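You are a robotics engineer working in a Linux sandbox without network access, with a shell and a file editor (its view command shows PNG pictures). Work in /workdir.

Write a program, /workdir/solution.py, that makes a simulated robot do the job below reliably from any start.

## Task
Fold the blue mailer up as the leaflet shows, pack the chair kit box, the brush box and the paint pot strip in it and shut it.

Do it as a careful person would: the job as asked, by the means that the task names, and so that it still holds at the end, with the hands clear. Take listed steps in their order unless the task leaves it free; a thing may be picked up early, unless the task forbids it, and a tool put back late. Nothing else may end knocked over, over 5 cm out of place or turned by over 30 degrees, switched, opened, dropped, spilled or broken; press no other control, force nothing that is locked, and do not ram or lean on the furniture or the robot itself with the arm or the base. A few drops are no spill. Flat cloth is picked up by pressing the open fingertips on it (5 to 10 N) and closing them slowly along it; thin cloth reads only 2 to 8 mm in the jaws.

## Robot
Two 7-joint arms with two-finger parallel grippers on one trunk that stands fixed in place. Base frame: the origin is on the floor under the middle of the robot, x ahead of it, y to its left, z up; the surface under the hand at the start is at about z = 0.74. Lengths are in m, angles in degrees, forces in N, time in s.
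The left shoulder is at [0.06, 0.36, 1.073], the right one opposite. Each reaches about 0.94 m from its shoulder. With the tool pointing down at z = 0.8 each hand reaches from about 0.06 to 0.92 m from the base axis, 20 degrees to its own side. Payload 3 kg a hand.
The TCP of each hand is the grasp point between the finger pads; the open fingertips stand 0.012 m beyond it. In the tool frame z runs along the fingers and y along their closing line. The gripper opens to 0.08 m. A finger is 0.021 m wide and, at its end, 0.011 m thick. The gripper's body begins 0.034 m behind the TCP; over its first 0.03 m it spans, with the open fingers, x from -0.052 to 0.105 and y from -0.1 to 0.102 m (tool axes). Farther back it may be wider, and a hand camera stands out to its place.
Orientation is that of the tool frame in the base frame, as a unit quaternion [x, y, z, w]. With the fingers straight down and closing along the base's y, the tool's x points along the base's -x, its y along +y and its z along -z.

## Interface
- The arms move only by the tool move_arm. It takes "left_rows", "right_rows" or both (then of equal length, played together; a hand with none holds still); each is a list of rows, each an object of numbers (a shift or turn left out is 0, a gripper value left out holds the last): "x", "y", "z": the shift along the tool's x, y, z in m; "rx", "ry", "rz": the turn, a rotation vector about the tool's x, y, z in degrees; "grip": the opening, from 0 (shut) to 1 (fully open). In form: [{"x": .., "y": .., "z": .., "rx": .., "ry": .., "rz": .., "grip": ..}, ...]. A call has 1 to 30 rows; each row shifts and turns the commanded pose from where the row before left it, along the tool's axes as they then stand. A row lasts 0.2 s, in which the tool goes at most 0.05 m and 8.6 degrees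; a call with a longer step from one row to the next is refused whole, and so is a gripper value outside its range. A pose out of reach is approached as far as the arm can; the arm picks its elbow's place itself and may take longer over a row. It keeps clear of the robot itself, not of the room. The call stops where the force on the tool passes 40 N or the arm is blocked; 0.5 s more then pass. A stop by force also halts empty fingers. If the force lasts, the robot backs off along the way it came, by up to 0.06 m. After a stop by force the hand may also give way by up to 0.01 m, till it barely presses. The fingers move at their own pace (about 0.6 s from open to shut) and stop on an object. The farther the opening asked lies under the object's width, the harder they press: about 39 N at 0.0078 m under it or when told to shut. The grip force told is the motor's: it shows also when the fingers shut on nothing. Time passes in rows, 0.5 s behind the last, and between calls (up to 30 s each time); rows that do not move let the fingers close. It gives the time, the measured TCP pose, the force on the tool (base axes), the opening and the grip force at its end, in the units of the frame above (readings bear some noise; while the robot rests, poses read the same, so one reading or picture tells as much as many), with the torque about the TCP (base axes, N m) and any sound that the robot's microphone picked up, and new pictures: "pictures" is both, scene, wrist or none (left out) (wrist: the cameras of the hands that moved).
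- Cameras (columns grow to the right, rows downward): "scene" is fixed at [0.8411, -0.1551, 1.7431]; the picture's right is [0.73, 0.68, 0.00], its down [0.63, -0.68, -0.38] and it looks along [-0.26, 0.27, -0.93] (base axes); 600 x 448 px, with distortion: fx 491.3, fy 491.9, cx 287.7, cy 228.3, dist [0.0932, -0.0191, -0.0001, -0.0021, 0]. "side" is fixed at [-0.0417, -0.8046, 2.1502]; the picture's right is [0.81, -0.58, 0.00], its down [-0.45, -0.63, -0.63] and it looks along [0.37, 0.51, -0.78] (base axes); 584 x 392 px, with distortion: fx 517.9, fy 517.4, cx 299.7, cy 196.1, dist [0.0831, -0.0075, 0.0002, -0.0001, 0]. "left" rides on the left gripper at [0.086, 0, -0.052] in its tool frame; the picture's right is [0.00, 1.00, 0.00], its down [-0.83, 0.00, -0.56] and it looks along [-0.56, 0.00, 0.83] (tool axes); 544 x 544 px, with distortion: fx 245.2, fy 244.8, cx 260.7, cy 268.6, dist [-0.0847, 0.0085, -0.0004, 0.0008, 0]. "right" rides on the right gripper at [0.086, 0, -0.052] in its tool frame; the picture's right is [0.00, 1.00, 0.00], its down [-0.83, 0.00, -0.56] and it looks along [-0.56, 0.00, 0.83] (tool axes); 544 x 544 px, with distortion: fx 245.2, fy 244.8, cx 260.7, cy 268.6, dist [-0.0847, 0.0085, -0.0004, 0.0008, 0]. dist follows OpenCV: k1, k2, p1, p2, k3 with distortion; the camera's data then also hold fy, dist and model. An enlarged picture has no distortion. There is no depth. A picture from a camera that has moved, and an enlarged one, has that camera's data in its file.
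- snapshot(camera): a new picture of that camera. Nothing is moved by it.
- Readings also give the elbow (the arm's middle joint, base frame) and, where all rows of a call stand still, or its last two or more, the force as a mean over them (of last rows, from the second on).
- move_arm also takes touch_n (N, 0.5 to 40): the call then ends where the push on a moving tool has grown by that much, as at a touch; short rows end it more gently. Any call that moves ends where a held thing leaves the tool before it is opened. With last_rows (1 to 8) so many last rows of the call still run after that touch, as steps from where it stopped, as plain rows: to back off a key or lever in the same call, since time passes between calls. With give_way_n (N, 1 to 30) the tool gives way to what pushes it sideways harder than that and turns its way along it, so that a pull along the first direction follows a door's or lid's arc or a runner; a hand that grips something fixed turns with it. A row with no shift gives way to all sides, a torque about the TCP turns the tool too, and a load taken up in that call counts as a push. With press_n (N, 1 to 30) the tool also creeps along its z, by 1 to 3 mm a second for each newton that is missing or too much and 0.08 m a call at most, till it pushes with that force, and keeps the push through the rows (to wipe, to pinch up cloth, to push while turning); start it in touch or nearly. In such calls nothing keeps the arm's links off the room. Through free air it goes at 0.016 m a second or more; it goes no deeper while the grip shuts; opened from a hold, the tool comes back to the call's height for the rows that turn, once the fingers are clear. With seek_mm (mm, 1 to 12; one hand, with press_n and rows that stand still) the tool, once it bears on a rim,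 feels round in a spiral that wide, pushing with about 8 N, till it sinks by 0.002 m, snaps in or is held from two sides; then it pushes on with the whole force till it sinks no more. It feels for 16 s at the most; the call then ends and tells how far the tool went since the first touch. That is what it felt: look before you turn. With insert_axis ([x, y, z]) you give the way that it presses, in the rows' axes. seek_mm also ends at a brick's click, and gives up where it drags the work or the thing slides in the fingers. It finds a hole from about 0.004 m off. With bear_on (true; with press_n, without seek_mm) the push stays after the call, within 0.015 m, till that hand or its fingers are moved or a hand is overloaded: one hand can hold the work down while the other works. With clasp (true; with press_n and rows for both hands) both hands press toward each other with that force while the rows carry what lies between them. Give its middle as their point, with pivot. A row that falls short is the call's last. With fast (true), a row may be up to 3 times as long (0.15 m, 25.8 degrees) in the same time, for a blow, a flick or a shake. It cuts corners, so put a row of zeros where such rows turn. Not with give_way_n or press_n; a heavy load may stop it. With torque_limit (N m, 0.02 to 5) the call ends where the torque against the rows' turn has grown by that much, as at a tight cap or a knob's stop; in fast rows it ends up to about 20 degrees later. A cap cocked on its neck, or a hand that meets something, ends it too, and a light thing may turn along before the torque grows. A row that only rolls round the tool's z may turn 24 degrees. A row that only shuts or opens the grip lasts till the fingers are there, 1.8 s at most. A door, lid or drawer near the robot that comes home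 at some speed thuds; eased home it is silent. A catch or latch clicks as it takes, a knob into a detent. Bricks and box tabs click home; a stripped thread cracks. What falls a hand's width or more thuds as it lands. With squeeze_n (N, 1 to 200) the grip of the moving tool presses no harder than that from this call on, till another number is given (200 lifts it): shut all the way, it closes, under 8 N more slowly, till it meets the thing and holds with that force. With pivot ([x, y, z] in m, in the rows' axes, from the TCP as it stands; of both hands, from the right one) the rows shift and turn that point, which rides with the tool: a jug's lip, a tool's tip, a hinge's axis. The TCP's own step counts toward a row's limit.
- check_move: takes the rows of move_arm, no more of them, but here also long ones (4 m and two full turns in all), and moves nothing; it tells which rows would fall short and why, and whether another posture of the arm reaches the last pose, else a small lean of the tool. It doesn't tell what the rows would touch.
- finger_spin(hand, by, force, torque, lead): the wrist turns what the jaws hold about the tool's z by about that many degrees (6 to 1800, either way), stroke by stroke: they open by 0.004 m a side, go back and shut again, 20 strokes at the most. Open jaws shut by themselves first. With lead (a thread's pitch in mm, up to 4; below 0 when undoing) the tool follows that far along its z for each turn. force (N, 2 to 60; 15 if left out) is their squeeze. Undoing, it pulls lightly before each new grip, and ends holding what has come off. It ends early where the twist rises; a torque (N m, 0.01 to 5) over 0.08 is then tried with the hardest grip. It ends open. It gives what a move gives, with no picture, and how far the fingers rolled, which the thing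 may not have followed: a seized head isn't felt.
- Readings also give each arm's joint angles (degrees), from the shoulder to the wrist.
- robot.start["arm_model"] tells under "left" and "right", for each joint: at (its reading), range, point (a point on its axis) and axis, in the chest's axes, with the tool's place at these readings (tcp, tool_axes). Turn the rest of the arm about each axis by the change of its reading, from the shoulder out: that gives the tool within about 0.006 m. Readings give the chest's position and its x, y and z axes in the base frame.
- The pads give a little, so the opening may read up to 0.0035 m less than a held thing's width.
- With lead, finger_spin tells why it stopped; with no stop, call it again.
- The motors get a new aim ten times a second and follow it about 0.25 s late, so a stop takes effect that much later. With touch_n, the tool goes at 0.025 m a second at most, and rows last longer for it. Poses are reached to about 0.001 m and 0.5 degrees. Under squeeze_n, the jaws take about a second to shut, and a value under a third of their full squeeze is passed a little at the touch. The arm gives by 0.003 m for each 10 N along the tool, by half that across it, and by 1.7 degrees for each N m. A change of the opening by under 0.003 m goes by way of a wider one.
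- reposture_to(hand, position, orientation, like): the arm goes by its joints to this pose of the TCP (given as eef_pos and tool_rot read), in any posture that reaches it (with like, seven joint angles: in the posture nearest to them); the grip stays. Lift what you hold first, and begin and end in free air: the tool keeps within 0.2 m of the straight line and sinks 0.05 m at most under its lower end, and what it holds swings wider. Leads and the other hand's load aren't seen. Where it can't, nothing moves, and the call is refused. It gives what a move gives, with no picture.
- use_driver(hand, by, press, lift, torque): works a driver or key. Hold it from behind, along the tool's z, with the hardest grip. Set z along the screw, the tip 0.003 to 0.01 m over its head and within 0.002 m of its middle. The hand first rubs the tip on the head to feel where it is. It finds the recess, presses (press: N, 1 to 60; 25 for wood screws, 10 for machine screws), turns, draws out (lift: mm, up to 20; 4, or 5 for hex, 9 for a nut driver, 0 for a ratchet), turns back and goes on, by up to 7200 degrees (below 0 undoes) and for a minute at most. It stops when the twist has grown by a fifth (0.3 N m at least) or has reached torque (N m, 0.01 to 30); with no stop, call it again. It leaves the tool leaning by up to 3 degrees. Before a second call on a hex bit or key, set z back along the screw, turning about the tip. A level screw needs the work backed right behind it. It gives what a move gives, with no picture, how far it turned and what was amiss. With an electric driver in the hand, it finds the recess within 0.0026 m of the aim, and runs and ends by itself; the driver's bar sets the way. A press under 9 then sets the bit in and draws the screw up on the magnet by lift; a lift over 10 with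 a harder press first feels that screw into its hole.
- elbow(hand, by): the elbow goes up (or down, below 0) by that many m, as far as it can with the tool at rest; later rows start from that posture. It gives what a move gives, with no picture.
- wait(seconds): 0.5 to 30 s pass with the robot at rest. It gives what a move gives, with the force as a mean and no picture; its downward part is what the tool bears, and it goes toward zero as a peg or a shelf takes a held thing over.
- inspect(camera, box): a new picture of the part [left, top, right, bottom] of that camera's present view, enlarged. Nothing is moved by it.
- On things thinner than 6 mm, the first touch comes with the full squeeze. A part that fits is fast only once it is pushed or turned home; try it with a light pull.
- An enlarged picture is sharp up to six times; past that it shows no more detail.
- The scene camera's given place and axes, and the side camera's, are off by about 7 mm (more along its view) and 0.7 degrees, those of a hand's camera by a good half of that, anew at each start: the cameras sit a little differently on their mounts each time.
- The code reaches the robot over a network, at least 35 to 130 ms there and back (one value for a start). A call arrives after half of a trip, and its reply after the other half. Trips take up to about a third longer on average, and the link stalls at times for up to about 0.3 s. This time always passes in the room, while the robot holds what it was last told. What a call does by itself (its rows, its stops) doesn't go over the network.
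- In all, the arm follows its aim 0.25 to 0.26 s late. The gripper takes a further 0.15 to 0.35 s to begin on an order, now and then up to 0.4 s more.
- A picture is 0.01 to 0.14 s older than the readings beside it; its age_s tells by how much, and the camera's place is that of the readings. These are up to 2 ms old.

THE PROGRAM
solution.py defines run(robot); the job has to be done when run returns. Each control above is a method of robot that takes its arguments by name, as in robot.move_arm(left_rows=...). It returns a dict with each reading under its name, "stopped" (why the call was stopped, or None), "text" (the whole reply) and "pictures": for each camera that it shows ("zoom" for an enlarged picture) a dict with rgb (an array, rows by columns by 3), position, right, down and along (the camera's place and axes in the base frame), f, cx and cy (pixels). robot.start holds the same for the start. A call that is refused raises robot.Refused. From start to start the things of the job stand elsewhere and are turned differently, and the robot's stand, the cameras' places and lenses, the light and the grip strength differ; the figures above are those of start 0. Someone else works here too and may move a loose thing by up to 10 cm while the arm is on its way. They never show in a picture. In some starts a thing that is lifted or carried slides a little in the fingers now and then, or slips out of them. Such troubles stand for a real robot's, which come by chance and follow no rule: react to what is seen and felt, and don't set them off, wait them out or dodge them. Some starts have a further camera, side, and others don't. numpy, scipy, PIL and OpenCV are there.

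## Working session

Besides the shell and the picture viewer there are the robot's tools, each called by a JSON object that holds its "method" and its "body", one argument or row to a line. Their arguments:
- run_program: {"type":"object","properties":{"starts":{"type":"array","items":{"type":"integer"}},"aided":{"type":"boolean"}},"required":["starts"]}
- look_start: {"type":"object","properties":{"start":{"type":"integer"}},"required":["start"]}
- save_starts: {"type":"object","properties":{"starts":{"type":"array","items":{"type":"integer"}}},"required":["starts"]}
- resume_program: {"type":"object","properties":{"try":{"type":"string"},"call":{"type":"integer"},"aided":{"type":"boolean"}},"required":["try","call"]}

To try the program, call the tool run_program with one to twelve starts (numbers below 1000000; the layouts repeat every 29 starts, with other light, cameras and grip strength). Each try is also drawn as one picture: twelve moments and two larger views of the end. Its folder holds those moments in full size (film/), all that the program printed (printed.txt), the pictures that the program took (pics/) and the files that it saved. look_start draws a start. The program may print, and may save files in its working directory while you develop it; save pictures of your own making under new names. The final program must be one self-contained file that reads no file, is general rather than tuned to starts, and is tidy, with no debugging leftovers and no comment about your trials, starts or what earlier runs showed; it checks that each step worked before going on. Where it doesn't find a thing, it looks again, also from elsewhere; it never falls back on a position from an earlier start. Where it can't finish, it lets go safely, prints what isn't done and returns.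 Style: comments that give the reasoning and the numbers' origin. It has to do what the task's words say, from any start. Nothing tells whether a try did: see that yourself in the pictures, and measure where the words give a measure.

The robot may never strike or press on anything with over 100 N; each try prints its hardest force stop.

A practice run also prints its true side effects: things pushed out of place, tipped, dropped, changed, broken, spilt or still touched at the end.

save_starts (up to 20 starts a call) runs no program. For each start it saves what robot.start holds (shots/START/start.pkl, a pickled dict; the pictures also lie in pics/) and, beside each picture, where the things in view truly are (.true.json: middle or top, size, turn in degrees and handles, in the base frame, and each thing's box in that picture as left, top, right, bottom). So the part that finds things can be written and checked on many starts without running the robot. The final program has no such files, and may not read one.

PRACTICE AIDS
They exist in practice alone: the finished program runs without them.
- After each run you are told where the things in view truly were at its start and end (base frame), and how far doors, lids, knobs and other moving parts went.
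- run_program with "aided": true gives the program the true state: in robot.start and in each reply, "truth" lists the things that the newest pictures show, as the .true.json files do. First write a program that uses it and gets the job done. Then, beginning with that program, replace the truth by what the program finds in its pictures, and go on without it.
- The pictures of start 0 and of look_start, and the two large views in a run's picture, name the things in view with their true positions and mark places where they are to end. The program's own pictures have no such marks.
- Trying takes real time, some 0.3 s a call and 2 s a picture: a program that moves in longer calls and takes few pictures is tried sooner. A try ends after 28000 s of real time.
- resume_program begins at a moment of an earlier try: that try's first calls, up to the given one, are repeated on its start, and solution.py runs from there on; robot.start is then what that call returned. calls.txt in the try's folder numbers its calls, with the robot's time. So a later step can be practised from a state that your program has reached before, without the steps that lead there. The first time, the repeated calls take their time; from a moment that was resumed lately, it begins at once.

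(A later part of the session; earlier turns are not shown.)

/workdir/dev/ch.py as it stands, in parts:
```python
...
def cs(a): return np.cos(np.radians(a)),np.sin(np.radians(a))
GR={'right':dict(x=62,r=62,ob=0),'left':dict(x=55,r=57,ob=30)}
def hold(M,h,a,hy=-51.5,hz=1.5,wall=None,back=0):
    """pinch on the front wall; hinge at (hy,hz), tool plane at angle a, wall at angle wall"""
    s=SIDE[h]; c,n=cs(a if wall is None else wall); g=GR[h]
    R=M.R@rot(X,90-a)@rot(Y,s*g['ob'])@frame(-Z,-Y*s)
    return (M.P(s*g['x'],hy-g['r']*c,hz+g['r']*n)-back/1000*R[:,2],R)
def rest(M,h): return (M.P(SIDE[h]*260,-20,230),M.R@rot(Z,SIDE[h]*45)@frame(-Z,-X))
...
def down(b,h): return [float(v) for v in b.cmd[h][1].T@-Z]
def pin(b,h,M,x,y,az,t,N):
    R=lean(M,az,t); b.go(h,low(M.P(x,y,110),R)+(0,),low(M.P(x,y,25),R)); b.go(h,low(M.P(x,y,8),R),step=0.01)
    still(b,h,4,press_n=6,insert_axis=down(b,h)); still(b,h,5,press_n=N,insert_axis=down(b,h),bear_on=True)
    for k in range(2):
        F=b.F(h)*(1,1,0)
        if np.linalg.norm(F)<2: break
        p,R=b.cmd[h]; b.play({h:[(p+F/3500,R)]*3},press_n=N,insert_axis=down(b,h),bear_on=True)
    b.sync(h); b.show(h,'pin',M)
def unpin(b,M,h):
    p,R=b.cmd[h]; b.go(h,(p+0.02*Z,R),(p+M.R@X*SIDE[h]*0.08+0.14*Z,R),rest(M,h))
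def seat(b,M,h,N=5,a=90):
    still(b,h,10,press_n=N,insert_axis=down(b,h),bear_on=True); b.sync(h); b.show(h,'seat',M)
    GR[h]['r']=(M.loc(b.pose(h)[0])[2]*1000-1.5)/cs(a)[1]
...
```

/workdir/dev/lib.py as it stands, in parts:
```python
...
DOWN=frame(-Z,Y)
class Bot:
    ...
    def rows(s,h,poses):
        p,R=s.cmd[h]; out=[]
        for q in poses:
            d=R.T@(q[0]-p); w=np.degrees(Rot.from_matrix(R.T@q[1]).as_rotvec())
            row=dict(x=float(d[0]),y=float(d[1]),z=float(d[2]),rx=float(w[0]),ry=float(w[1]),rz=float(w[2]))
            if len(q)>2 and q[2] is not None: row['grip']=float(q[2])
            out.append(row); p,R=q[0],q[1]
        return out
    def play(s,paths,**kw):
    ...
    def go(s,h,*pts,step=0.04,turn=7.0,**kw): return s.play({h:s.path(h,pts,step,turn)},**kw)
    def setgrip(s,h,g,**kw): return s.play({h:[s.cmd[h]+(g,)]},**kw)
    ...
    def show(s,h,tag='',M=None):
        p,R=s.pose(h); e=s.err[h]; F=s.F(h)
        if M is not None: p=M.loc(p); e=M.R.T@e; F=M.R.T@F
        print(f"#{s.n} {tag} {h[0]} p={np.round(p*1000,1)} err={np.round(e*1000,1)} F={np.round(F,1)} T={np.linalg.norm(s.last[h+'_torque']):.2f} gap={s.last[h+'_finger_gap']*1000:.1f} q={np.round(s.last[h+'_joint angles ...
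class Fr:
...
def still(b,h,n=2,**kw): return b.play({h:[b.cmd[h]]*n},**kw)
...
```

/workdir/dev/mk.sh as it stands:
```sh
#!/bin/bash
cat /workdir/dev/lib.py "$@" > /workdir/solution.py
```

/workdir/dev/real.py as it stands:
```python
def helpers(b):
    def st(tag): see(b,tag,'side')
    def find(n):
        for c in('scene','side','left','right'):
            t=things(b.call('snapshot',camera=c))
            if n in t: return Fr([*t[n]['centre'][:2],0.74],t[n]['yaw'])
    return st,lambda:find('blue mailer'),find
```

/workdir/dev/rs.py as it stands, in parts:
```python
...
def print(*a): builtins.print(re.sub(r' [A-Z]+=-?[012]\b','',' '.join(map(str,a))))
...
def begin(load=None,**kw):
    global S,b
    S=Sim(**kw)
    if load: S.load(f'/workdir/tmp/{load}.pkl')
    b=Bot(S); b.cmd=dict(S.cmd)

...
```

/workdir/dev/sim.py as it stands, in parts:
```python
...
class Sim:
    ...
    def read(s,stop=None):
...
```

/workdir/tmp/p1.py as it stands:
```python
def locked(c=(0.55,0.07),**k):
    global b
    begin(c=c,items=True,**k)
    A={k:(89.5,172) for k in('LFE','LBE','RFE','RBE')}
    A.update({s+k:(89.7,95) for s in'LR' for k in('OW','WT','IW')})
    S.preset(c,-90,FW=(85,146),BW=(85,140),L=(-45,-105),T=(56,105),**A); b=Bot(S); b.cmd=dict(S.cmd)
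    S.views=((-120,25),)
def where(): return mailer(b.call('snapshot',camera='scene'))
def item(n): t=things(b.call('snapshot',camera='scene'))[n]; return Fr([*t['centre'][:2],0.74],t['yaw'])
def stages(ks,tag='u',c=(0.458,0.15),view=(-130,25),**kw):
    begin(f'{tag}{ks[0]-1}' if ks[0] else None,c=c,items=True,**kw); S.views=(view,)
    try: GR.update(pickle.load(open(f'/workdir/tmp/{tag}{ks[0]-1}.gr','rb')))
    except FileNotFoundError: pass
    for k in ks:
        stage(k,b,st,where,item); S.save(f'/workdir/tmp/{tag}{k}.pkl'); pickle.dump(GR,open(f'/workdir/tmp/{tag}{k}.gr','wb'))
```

```bash
cd /workdir; cat >> dev/ch.py <<'E'
OVERHANG=35
def forkpose(M,h,th,a,d,k,g,dy=0,dz=0):
    """the lower pad lies k under the front wall's free edge, its end d beyond it"""
    c,s=cs(th); C,S_=cs(a); y=-51.5-65.5*c-1.5*s+(d-12)*C+(g/2-k)*S_; z=1.5+65.5*s-1.5*c-(d-12)*S_+(g/2-k)*C
    return (M.P(SIDE[h]*62,y+dy,z+dz),hold(M,h,a)[1],g/80)
def forkpath(M,h,a0=48,a1=56):
    F=lambda *a,**k: forkpose(M,h,*a,**k)
    return [F(0,a0,22,4,48,dy=-21,dz=110),F(0,a0,22,4,48,dy=-21),F(0,a0,22,4,48)],[F(a1*u,a0+(a1-a0)*u,22-2*u,0,48) for u in np.linspace(0,1,12)],[F(a1,a1,20,0,g) for g in (38,28,18,10,3)]
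def page(b,M,st,top=128,A0=56,A1=62,A2=80):
    h='right'; GR[h].update(r=57.5,ob=0,x=62); pin(b,"left",M,-62,200,150,33,25)
    A,B,C=forkpath(M,h)
    b.go(h,*A[:2],step=0.03); b.go(h,A[2],step=0.008); st('forked'); b.play({h:B}); b.show(h,'lifted',M); st('lifted'); b.play({h:C}); b.setgrip(h,0); b.show(h,'pinch',M); st('pinch')
    at=lambda f,R=103.5: hold(M,h,np.interp(f,(0,top),(A0,A1)),51.5-R*cs(f)[0],1.5+R*cs(f)[1])
    for f0,f1 in((0,55),(55,top)):
        b.play({h:[at(f) for f in np.linspace(f0,f1,12)[1:]]}); b.show(h,'page',M); st(f1)
    b.play({h:[at(f) for f in np.linspace(top-5,60,10)]}); unpin(b,M,'left'); st('unpinned')
    B=Fr(M.P(0,-15,0),M.yaw)
    b.go(h,hold(B,h,A2,hz=6),step=0.008,turn=3); seat(b,B,h,a=A2); b.go(h,hold(B,h,A2,hz=1.5)); still(b,h,5,press_n=12,insert_axis=down(b,h),bear_on=True); st('down')
    return B
E
python3 dev/rs.py <<'E' | dev/f
exec(open('/workdir/tmp/p1.py').read())
begin(c=(0.534,0.15)); S.views=((90,8),); page(b,where(),st)
E
cat > dev/e24.py <<'E'
def run(robot):
    b=Bot(robot); import re
    h='right'; b.go('left',((0.45,0.70,1.05),DOWN)); b.go(h,((0.45,-0.25,1.0),DOWN)); b.show(h)
    for E in(0.335,0.35,0.37,0.40,0.55):
        for y0 in(0.08,0.16,0.24,0.32):
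            o=[]
            for a0 in(44,48,54):
                M=Fr([E+0.117-OVERHANG/1000,y0,0.74],-90); GR[h].update(x=62,r=57.5,ob=0); A,B,C=forkpath(M,h,a0)
                at=lambda f: hold(M,h,np.interp(f,(0,128),(56,62)),51.5-104*cs(f)[0],1.5+104*cs(f)[1])
                P=[rest(M,h)]+A+[B[5],at(0),at(45),at(90),at(128),at(55),hold(Fr(M.P(0,-15,0),-90),h,80)]
                t=robot.check_move(**{h+'_rows':b.rows(h,P)})['text']
                k=re.findall(r'row (\d+): ([^;]*); short by ([\d.]+) m and ([\d.]+)',t)
                o.append(f"a{a0}:"+(','.join(f"{a}{w.split()[-1][:4]}{float(d)*1000:.0f}/{float(g):.0f}" for a,w,d,g in k[:3]) or 'ok'))
            print(h,E,y0,*o)
E
dev/mk.sh dev/ch.py dev/real.py dev/e24.py
```

```text
#7 pin l p=[-67.9 203.4  18.6] err=[-1.3  0.8  6.6] F=[ 0.8 -0.5 25. ].04 gap=-0.0 q=[-1, 61, 9, 73, 24, 64, 50]
   [10] forked: | [0.534, 0.15, 0.7417] yaw -90.0 tilt 0 Lt/lid:18 peak 26 {'low left': 28}
#11 lifted r p=[ 62.  -65.1  61.7] err=[-0.  -0.1 -0. ] F=[-0.  -0.7 -0.4].02 gap=48.1 q=[34, 34, 16, 118, -86, 32, 33]
   [12] lifted: BW=8 FW=5 L=10 | [0.5377, 0.1498, 0.7694] yaw -89.9 tilt 18 Lt/lid:18 Rs/FW:2 peak 1 {'low left': 28, 'low right': 35}
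#14 pinch r p=[ 61.  -80.6  47.9] err=[-1.   3.  -1.2] F=[-6.6 14.5 -0.9].54 gap=6.3 q=[38, 34, 13, 119, -87, 31, 36]
   [15] pinch: BW=5 FW=36 L=3 | [0.5327, 0.1513, 0.7527] yaw -90.5 tilt 8 Lt/lid:17 Rs/FW:6 Rt/FW:30 peak 16 {'low left': 28}
#16 page r p=[ 62.5 -38.7 136.3] err=[ 0.5 -0.9  0.9] F=[ 3.1 -4.8  2.2].17 gap=2.8 q=[34, 26, 13, 119, -68, 30, 14]
   [17] 55: BW=22 FW=14 L=24 | [0.5524, 0.1502, 0.8052] yaw -90.3 tilt 45 Lt/lid:23 Rt/FW:31 peak 19 {'low left': 29}
#18 page r p=[ 62.6  87.9 134.4] err=[ 0.6 -0.4  0.6] F=[ 3.8 -2.2  1.9].20 gap=2.8 q=[30, 38, 10, 100, -51, 29, -10]
   [19] 128: BW=114 FW=-61 L=9 | [0.6123, 0.1502, 0.7956] yaw -90.3 tilt 123 Lt/lid:19 Rt/FW:28 peak 7 {'low left': 28}
   [22] unpinned: BW=61 FW=-9 L=7 | [0.5447, 0.1504, 0.7978] yaw -90.2 tilt 68 Lt/lid:19 Rt/FW:27 peak 24 {'low left': 28}
#24 seat r p=[ 62.  -61.6  51.9] err=[  0.   -0.4 -11.2] F=[ 0.  -1.   1.7].13 gap=2.8 q=[35, 34, 13, 118, -35, 25, -14]
   [27] down: BW=41 FW=80 | [0.5171, 0.1511, 0.7415] yaw -90.0 tilt 0 Rt/FW:27 peak 10 
```

{"method": "run_program", "body": {
  "starts": [25]
}}

```text
start 25: the program ran to its end; ended at 11 s after 62 calls; force stops 0; side effects: none; picture: runs/049_start25/film.png
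truly, at the start (base frame, m): blue mailer middle [0.596, 0.073, 0.741], turned -99.0 degrees; chair kit box middle [0.525, -0.408, 0.76], turned -6.0 degrees; blue mailer inside top [0.6, 0.073, 0.743], turned -99.0 degrees; brush box middle [0.534, -0.324, 0.76], turned -6.0 degrees; paint pot strip middle [0.542, -0.249, 0.76], turned -6.0 degrees; blue mailer left back ear middle [0.694, 0.167, 0.741], turned to 0.0 degrees (shut 90.0, open 0.0); blue mailer left outer wall middle [0.614, 0.194, 0.741], turned to -0.0 degrees (shut 90.0, open 0.0); blue mailer back wall middle [0.68, 0.061, 0.741], turned to -0.0 degrees (shut 90.0, open 0.0); blue mailer left wall top middle [0.619, 0.231, 0.741], turned to -0.0 degrees (shut 90.0, open 0.0); blue mailer left front ear middle [0.529, 0.192, 0.741], turned to -0.0 degrees (shut 90.0, open 0.0); blue mailer left inner wall middle [0.625, 0.266, 0.741], turned to -0.0 degrees (shut 90.0, open 0.0); blue mailer left lid wing middle [0.777, 0.149, 0.741], turned to 0.0 degrees (shut 90.0, open 0.0); blue mailer front wall middle [0.512, 0.086, 0.741], turned to 0.0 degrees (shut 90.0, open 0.0); blue mailer lid middle [0.762, 0.048, 0.741], turned to -0.0 degrees (shut 90.0, open 0.0); blue mailer right back ear middle [0.662, -0.045, 0.741], turned to 0.0 degrees (shut 90.0, open 0.0); blue mailer right outer wall middle [0.578, -0.047, 0.741], turned to -0.0 degrees (shut 90.0, open 0.0)
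truly, at the end (base frame, m): blue mailer middle [0.596, 0.073, 0.741], turned -99.0 degrees; chair kit box middle [0.525, -0.408, 0.76], turned -6.0 degrees; blue mailer inside top [0.6, 0.073, 0.743], turned -99.0 degrees; brush box middle [0.534, -0.324, 0.76], turned -6.0 degrees; paint pot strip middle [0.542, -0.249, 0.76], turned -6.0 degrees; packing board middle [0.534, -0.324, 0.746], turned -6.0 degrees; blue mailer right inner wall middle [0.567, -0.119, 0.741], turned to -0.0 degrees (shut 90.0, open 0.0); blue mailer right wall top middle [0.572, -0.084, 0.741], turned to -0.0 degrees (shut 90.0, open 0.0); blue mailer right front ear middle [0.497, -0.021, 0.741], turned to -0.0 degrees (shut 90.0, open 0.0); blue mailer right outer wall middle [0.578, -0.047, 0.741], turned to -0.0 degrees (shut 90.0, open 0.0); blue mailer right back ear middle [0.662, -0.045, 0.741], turned to 0.0 degrees (shut 90.0, open 0.0); blue mailer front wall middle [0.512, 0.086, 0.741], turned to 0.0 degrees (shut 90.0, open 0.0); blue mailer right lid wing middle [0.747, -0.052, 0.741], turned to 0.0 degrees (shut 90.0, open 0.0)
truly, parts that move: blue mailer left back ear turns from 90 (shut) to 0 (open) degrees: 0 at the start, 0 to 0 on the way, 0 at the end; blue mailer left outer wall turns from 90 (shut) to 0 (open) degrees: -0 at the start, -0 to -0 on the way, -0 at the end; blue mailer back wall turns from 90 (shut) to 0 (open) degrees: -0 at the start, -0 to -0 on the way, -0 at the end; blue mailer left wall top turns from 90 (shut) to 0 (open) degrees: -0 at the start, -0 to -0 on the way, -0 at the end; blue mailer left front ear turns from 90 (shut) to 0 (open) degrees: -0 at the start, -0 to -0 on the way, -0 at the end; blue mailer left inner wall turns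 from 90 (shut) to 0 (open) degrees: -0 at the start, -0 to -0 on the way, -0 at the end; blue mailer left lid wing turns from 90 (shut) to 0 (open) degrees: 0 at the start, 0 to 0 on the way, 0 at the end; blue mailer front wall turns from 90 (shut) to 0 (open) degrees: 0 at the start, 0 to 0 on the way, 0 at the end
```

```bash
cd /workdir; dev/lg 1 400
```

```text
/workdir/runs/049_start25
#2  r p=[ 450.4 -250.8  997.8] err=[ 0.4 -0.8 -2.2] F=[-0.8  0.  -0.1] T=0.04 gap=79.9 q=[6, -19, 10, 150, 4, 48, 12]
right 0.335 0.08 a44:3body15/0 a48:3body8/0 a54:ok
right 0.335 0.16 a44:3body15/0 a48:3body8/0 a54:ok
right 0.335 0.24 a44:3body15/0 a48:3body8/0 a54:ok
right 0.335 0.32 a44:2arm65/17 a48:2arm56/14 a54:2arm40/9
right 0.35 0.08 a44:ok a48:ok a54:ok
right 0.35 0.16 a44:ok a48:ok a54:ok
right 0.35 0.24 a44:ok a48:ok a54:ok
right 0.35 0.32 a44:2arm53/14 a48:2arm44/11 a54:2arm27/6
right 0.37 0.08 a44:ok a48:ok a54:ok
right 0.37 0.16 a44:ok a48:ok a54:ok
right 0.37 0.24 a44:ok a48:ok a54:ok
right 0.37 0.32 a44:2arm36/9 a48:2arm24/6 a54:2arm6/1
right 0.4 0.08 a44:ok a48:ok a54:ok
right 0.4 0.16 a44:ok a48:ok a54:ok
right 0.4 0.24 a44:ok a48:ok a54:ok
right 0.4 0.32 a44:ok a48:ok a54:ok
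right 0.55 0.08 a44:ok a48:ok a54:ok
right 0.55 0.16 a44:ok a48:ok a54:ok
right 0.55 0.24 a44:ok a48:ok a54:ok
right 0.55 0.32 a44:9stre52/1 a48:9stre52/1 a54:9stre53/1
```

```bash
cd /workdir; wc -l dev/*.py; cat dev/lib.py
```

```text
  218 dev/ch.py
  285 dev/ch_old.py
   23 dev/e1.py
   31 dev/e10.py
   51 dev/e11.py
   31 dev/e12.py
   15 dev/e13.py
   20 dev/e14.py
   13 dev/e15.py
   14 dev/e16.py
   25 dev/e17.py
    7 dev/e18.py
   10 dev/e19.py
   32 dev/e2.py
   14 dev/e20.py
   18 dev/e21.py
    7 dev/e22.py
    5 dev/e23.py
   14 dev/e24.py
   15 dev/e3.py
   22 dev/e4.py
   18 dev/e5.py
   39 dev/e6.py
   29 dev/e7.py
   36 dev/e8.py
   30 dev/e9.py
   15 dev/layouts.py
  131 dev/lib.py
   22 dev/ortho.py
    7 dev/real.py
   28 dev/rs.py
  228 dev/sim.py
   19 dev/t1.py
 1472 total
import numpy as np, cv2, json, pickle
from scipy.spatial.transform import Rotation as Rot
np.set_printoptions(precision=4, suppress=True, linewidth=160)
X,Y,Z=np.eye(3)
def rot(axis,deg):
    a=np.asarray(axis,float); return Rot.from_rotvec(a/np.linalg.norm(a)*np.radians(deg)).as_matrix()
def unit(v):
    v=np.asarray(v,float); return v/np.linalg.norm(v)
def frame(z,y):
    z=unit(z); y=np.asarray(y,float); y=unit(y-z*(y@z)); return np.column_stack([np.cross(y,z),y,z])
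DOWN=frame(-Z,Y)
class Bot:
    def __init__(s,robot):
        s.r=robot; s.last=robot.start; s.n=0
        s.cmd={}; s.grip={}; s.err={'left':np.zeros(3),'right':np.zeros(3)}
        for h in('left','right'):
            s.sync(h); s.grip[h]=float(np.clip(s.last[h+'_finger_gap']/0.08,0,1))
    def pose(s,h): return np.array(s.last[h+'_eef_pos']),Rot.from_quat(s.last[h+'_tool_rot']).as_matrix()
    def sync(s,h):
        p,R=s.pose(h); F=s.F(h)*(np.linalg.norm(s.F(h))>2.5); s.cmd[h]=(p-R@((R.T@F)*(0.00015,0.00015,0.0003)),R)
    def F(s,h): return np.array(s.last[h+'_contact_force'])
    def line(s,a,b,step=0.04,turn=7.0,n=None):
        (p0,R0),(p1,R1)=a,b
        w=Rot.from_matrix(R0.T@R1).as_rotvec()
        if n is None: n=max(1,int(np.ceil(max(np.linalg.norm(p1-p0)/step,np.degrees(np.linalg.norm(w))/turn))))
        return [(p0+(p1-p0)*k/n,R0@Rot.from_rotvec(w*k/n).as_matrix()) for k in range(1,n+1)]
    def rows(s,h,poses):
        p,R=s.cmd[h]; out=[]
        for q in poses:
            d=R.T@(q[0]-p); w=np.degrees(Rot.from_matrix(R.T@q[1]).as_rotvec())
            row=dict(x=float(d[0]),y=float(d[1]),z=float(d[2]),rx=float(w[0]),ry=float(w[1]),rz=float(w[2]))
            if len(q)>2 and q[2] is not None: row['grip']=float(q[2])
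            out.append(row); p,R=q[0],q[1]
        return out
    def play(s,paths,**kw):
        n=max(len(v) for v in paths.values())
        paths={h:list(v)+[v[-1][:2]]*(n-len(v)) for h,v in paths.items()}
        pics=kw.pop('pictures',None)
        for i in range(0,n,30):
            a={h+'_rows':s.rows(h,v[i:i+30]) for h,v in paths.items()}
            if pics and i+30>=n: a['pictures']=pics
            s.last=s.r.move_arm(**a,**kw); s.n+=1
            note=extra(s.last)
            for h,v in paths.items():
                s.cmd[h]=v[i:i+30][-1][:2]; s.err[h]=s.pose(h)[0]-s.cmd[h][0]
                if s.last['stopped'] or 'out of reach' in note or 'press_n' in kw or np.linalg.norm(s.F(h))<2.5: s.sync(h)
            if note: print('  ',note[:150])
            if 'out of reach' in note and max(np.linalg.norm(s.err[h]) for h in paths)>0.004 and 'press_n' not in kw: raise RuntimeError('short')
            if s.last['stopped']:
                if 'passed its limit' in s.last['stopped']: raise RuntimeError('force stop')
                return s.last
        return s.last
    def path(s,h,pts,step=0.04,turn=7.0):
        a=s.cmd[h]; out=[]
        for b in pts:
            b2=(np.array(b[0],float),b[1]); seg=s.line(a,b2,step,turn)
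            if len(b)>2: seg[0]=seg[0]+(b[2],)
            out+=seg; a=b2
        return out
    def go(s,h,*pts,step=0.04,turn=7.0,**kw): return s.play({h:s.path(h,pts,step,turn)},**kw)
    def setgrip(s,h,g,**kw): return s.play({h:[s.cmd[h]+(g,)]},**kw)
    def call(s,name,**kw):
        r=getattr(s.r,name)(**kw); s.n+=1
        if 'left_eef_pos' in r: s.last=r
        return r
    def show(s,h,tag='',M=None):
        p,R=s.pose(h); e=s.err[h]; F=s.F(h)
        if M is not None: p=M.loc(p); e=M.R.T@e; F=M.R.T@F
        print(f"#{s.n} {tag} {h[0]} p={np.round(p*1000,1)} err={np.round(e*1000,1)} F={np.round(F,1)} T={np.linalg.norm(s.last[h+'_torque']):.2f} gap={s.last[h+'_finger_gap']*1000:.1f} q={np.round(s.last[h+'_joint angles']).astype(int).tolist()}")
class Fr:
    def __init__(s,c,yaw): s.c=np.array(c,float); s.yaw=yaw; s.R=rot(Z,yaw)
    def P(s,x,y,z): return s.c+s.R@np.array([x,y,z])/1000.
    def loc(s,p): return s.R.T@(np.array(p)-s.c)
    def T(s,z,y): return s.R@frame(z,y)
def things(r):
    t=r.get('truth',[])
    if isinstance(t,dict): t=t.get('things',t)
    return {x['name']:x for x in t}
def angles(r):
    t=things(r)
    o=' '.join(''.join(w[0] for w in n.split()[2:]).upper()+f"={x['now']:.0f}" for n,x in sorted(t.items()) if 'now' in x)
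    if 'blue mailer' in t: m=t['blue mailer']; o+=f" | {m['centre']} yaw {m['yaw']} tilt {m['tilt']}"
    return o
def mailer(r):
    m=things(r)['blue mailer']; return Fr([m['centre'][0],m['centre'][1],0.74],m['yaw'])
def project(pic,P):
    P=np.asarray(P,float)-pic['position']; z=P@pic['along']; x=P@pic['right']/z; y=P@pic['down']/z
    if 'dist' in pic:
        k1,k2,p1,p2,k3=pic['dist']; r2=x*x+y*y; k=1+r2*(k1+r2*(k2+r2*k3))
        x,y=x*k+2*p1*x*y+p2*(r2+2*x*x),y*k+p1*(r2+2*y*y)+2*p2*x*y
    return np.stack([pic['cx']+pic['f']*x,pic['cy']+pic.get('fy',pic['f'])*y],-1)
CAM=np.array([0.086,0,-0.052]); CAM_ALONG=unit([-0.563,0,0.8264])
def cam_pose(eye,target,right):
    """tool pose that puts the hand camera at eye, looking at target"""
    a=unit(np.array(target)-eye); R=frame(a,right)@frame(CAM_ALONG,Y).T
    return np.array(eye)-R@CAM,R

TIP=np.array([0,0,0.012])
def tip(p,R,off=TIP): return (np.array(p)-R@off,R)
def see(b,tag='',cam='scene'):
    r=b.call('snapshot',camera=cam); print(f'   [{b.n}] {tag}:',angles(r)); return r

def extra(r):
    return ' | '.join(l for l in r['text'].split('\n') if not l.startswith(('time','left_','right_','chest','left joints allow','right joints allow','stops so far')))
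def lean(M,az,t):
    """tool frame whose body leans by t degrees toward azimuth az (mailer frame), camera on the upper side"""
    d=np.array([np.cos(np.radians(az)),np.sin(np.radians(az)),0]); t=np.radians(t)
    z=-Z*np.cos(t)-d*np.sin(t); x=-d*np.cos(t)+Z*np.sin(t)
    return M.R@np.column_stack([x,np.cross(z,x),z])
_LOG=open('log.txt','w') if __name__ not in('lib','__main__') else None
if _LOG:
    _print=print
    def print(*a): _print(*a,file=_LOG,flush=True)
def still(b,h,n=2,**kw): return b.play({h:[b.cmd[h]]*n},**kw)
def bear(b,h,n=15,rows=8):
    R=b.cmd[h][1]
    still(b,h,4,press_n=6,insert_axis=[float(v) for v in R.T@(-Z)])
    r=b.play({h:[b.cmd[h]]*rows},press_n=n,bear_on=True,insert_axis=[float(v) for v in R.T@(-Z)]); b.sync(h); return r

def ang(r,n): return things(r).get('blue mailer '+n,{'now':np.nan})['now']
def drag_to(b,h,c,yaw,n=6,N=5,gain=1.9):
    for k in range(n):
        M=mailer(see(b,'drag'))
        d=np.array(c)-M.c[:2]; da=(yaw-M.yaw+180)%360-180
        if np.linalg.norm(d)<0.005 and abs(da)<4: return M
        R0=M.R@frame(-Z,-Y); R1=rot(Z,da*gain)@R0
        d=d*gain; d*=min(1,0.08/np.linalg.norm(d)); s=M.P(0,0,7)
        b.go(h,tip(s+0.04*Z,R0)+(1,)); b.go(h,tip(s,R0),step=0.02); still(b,h,6,press_n=N); b.sync(h); b.show(h,'down',M)
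        p=b.cmd[h][0]; q=p+np.append(d,0)
        b.go(h,(q,R1),step=0.008,turn=3,press_n=N); b.sync(h); b.show(h,'dragged',M); q=b.cmd[h][0]; b.go(h,(q+0.03*Z,R1),(q+(0.03,-0.15,0.08),R1))
    return mailer(see(b))
```

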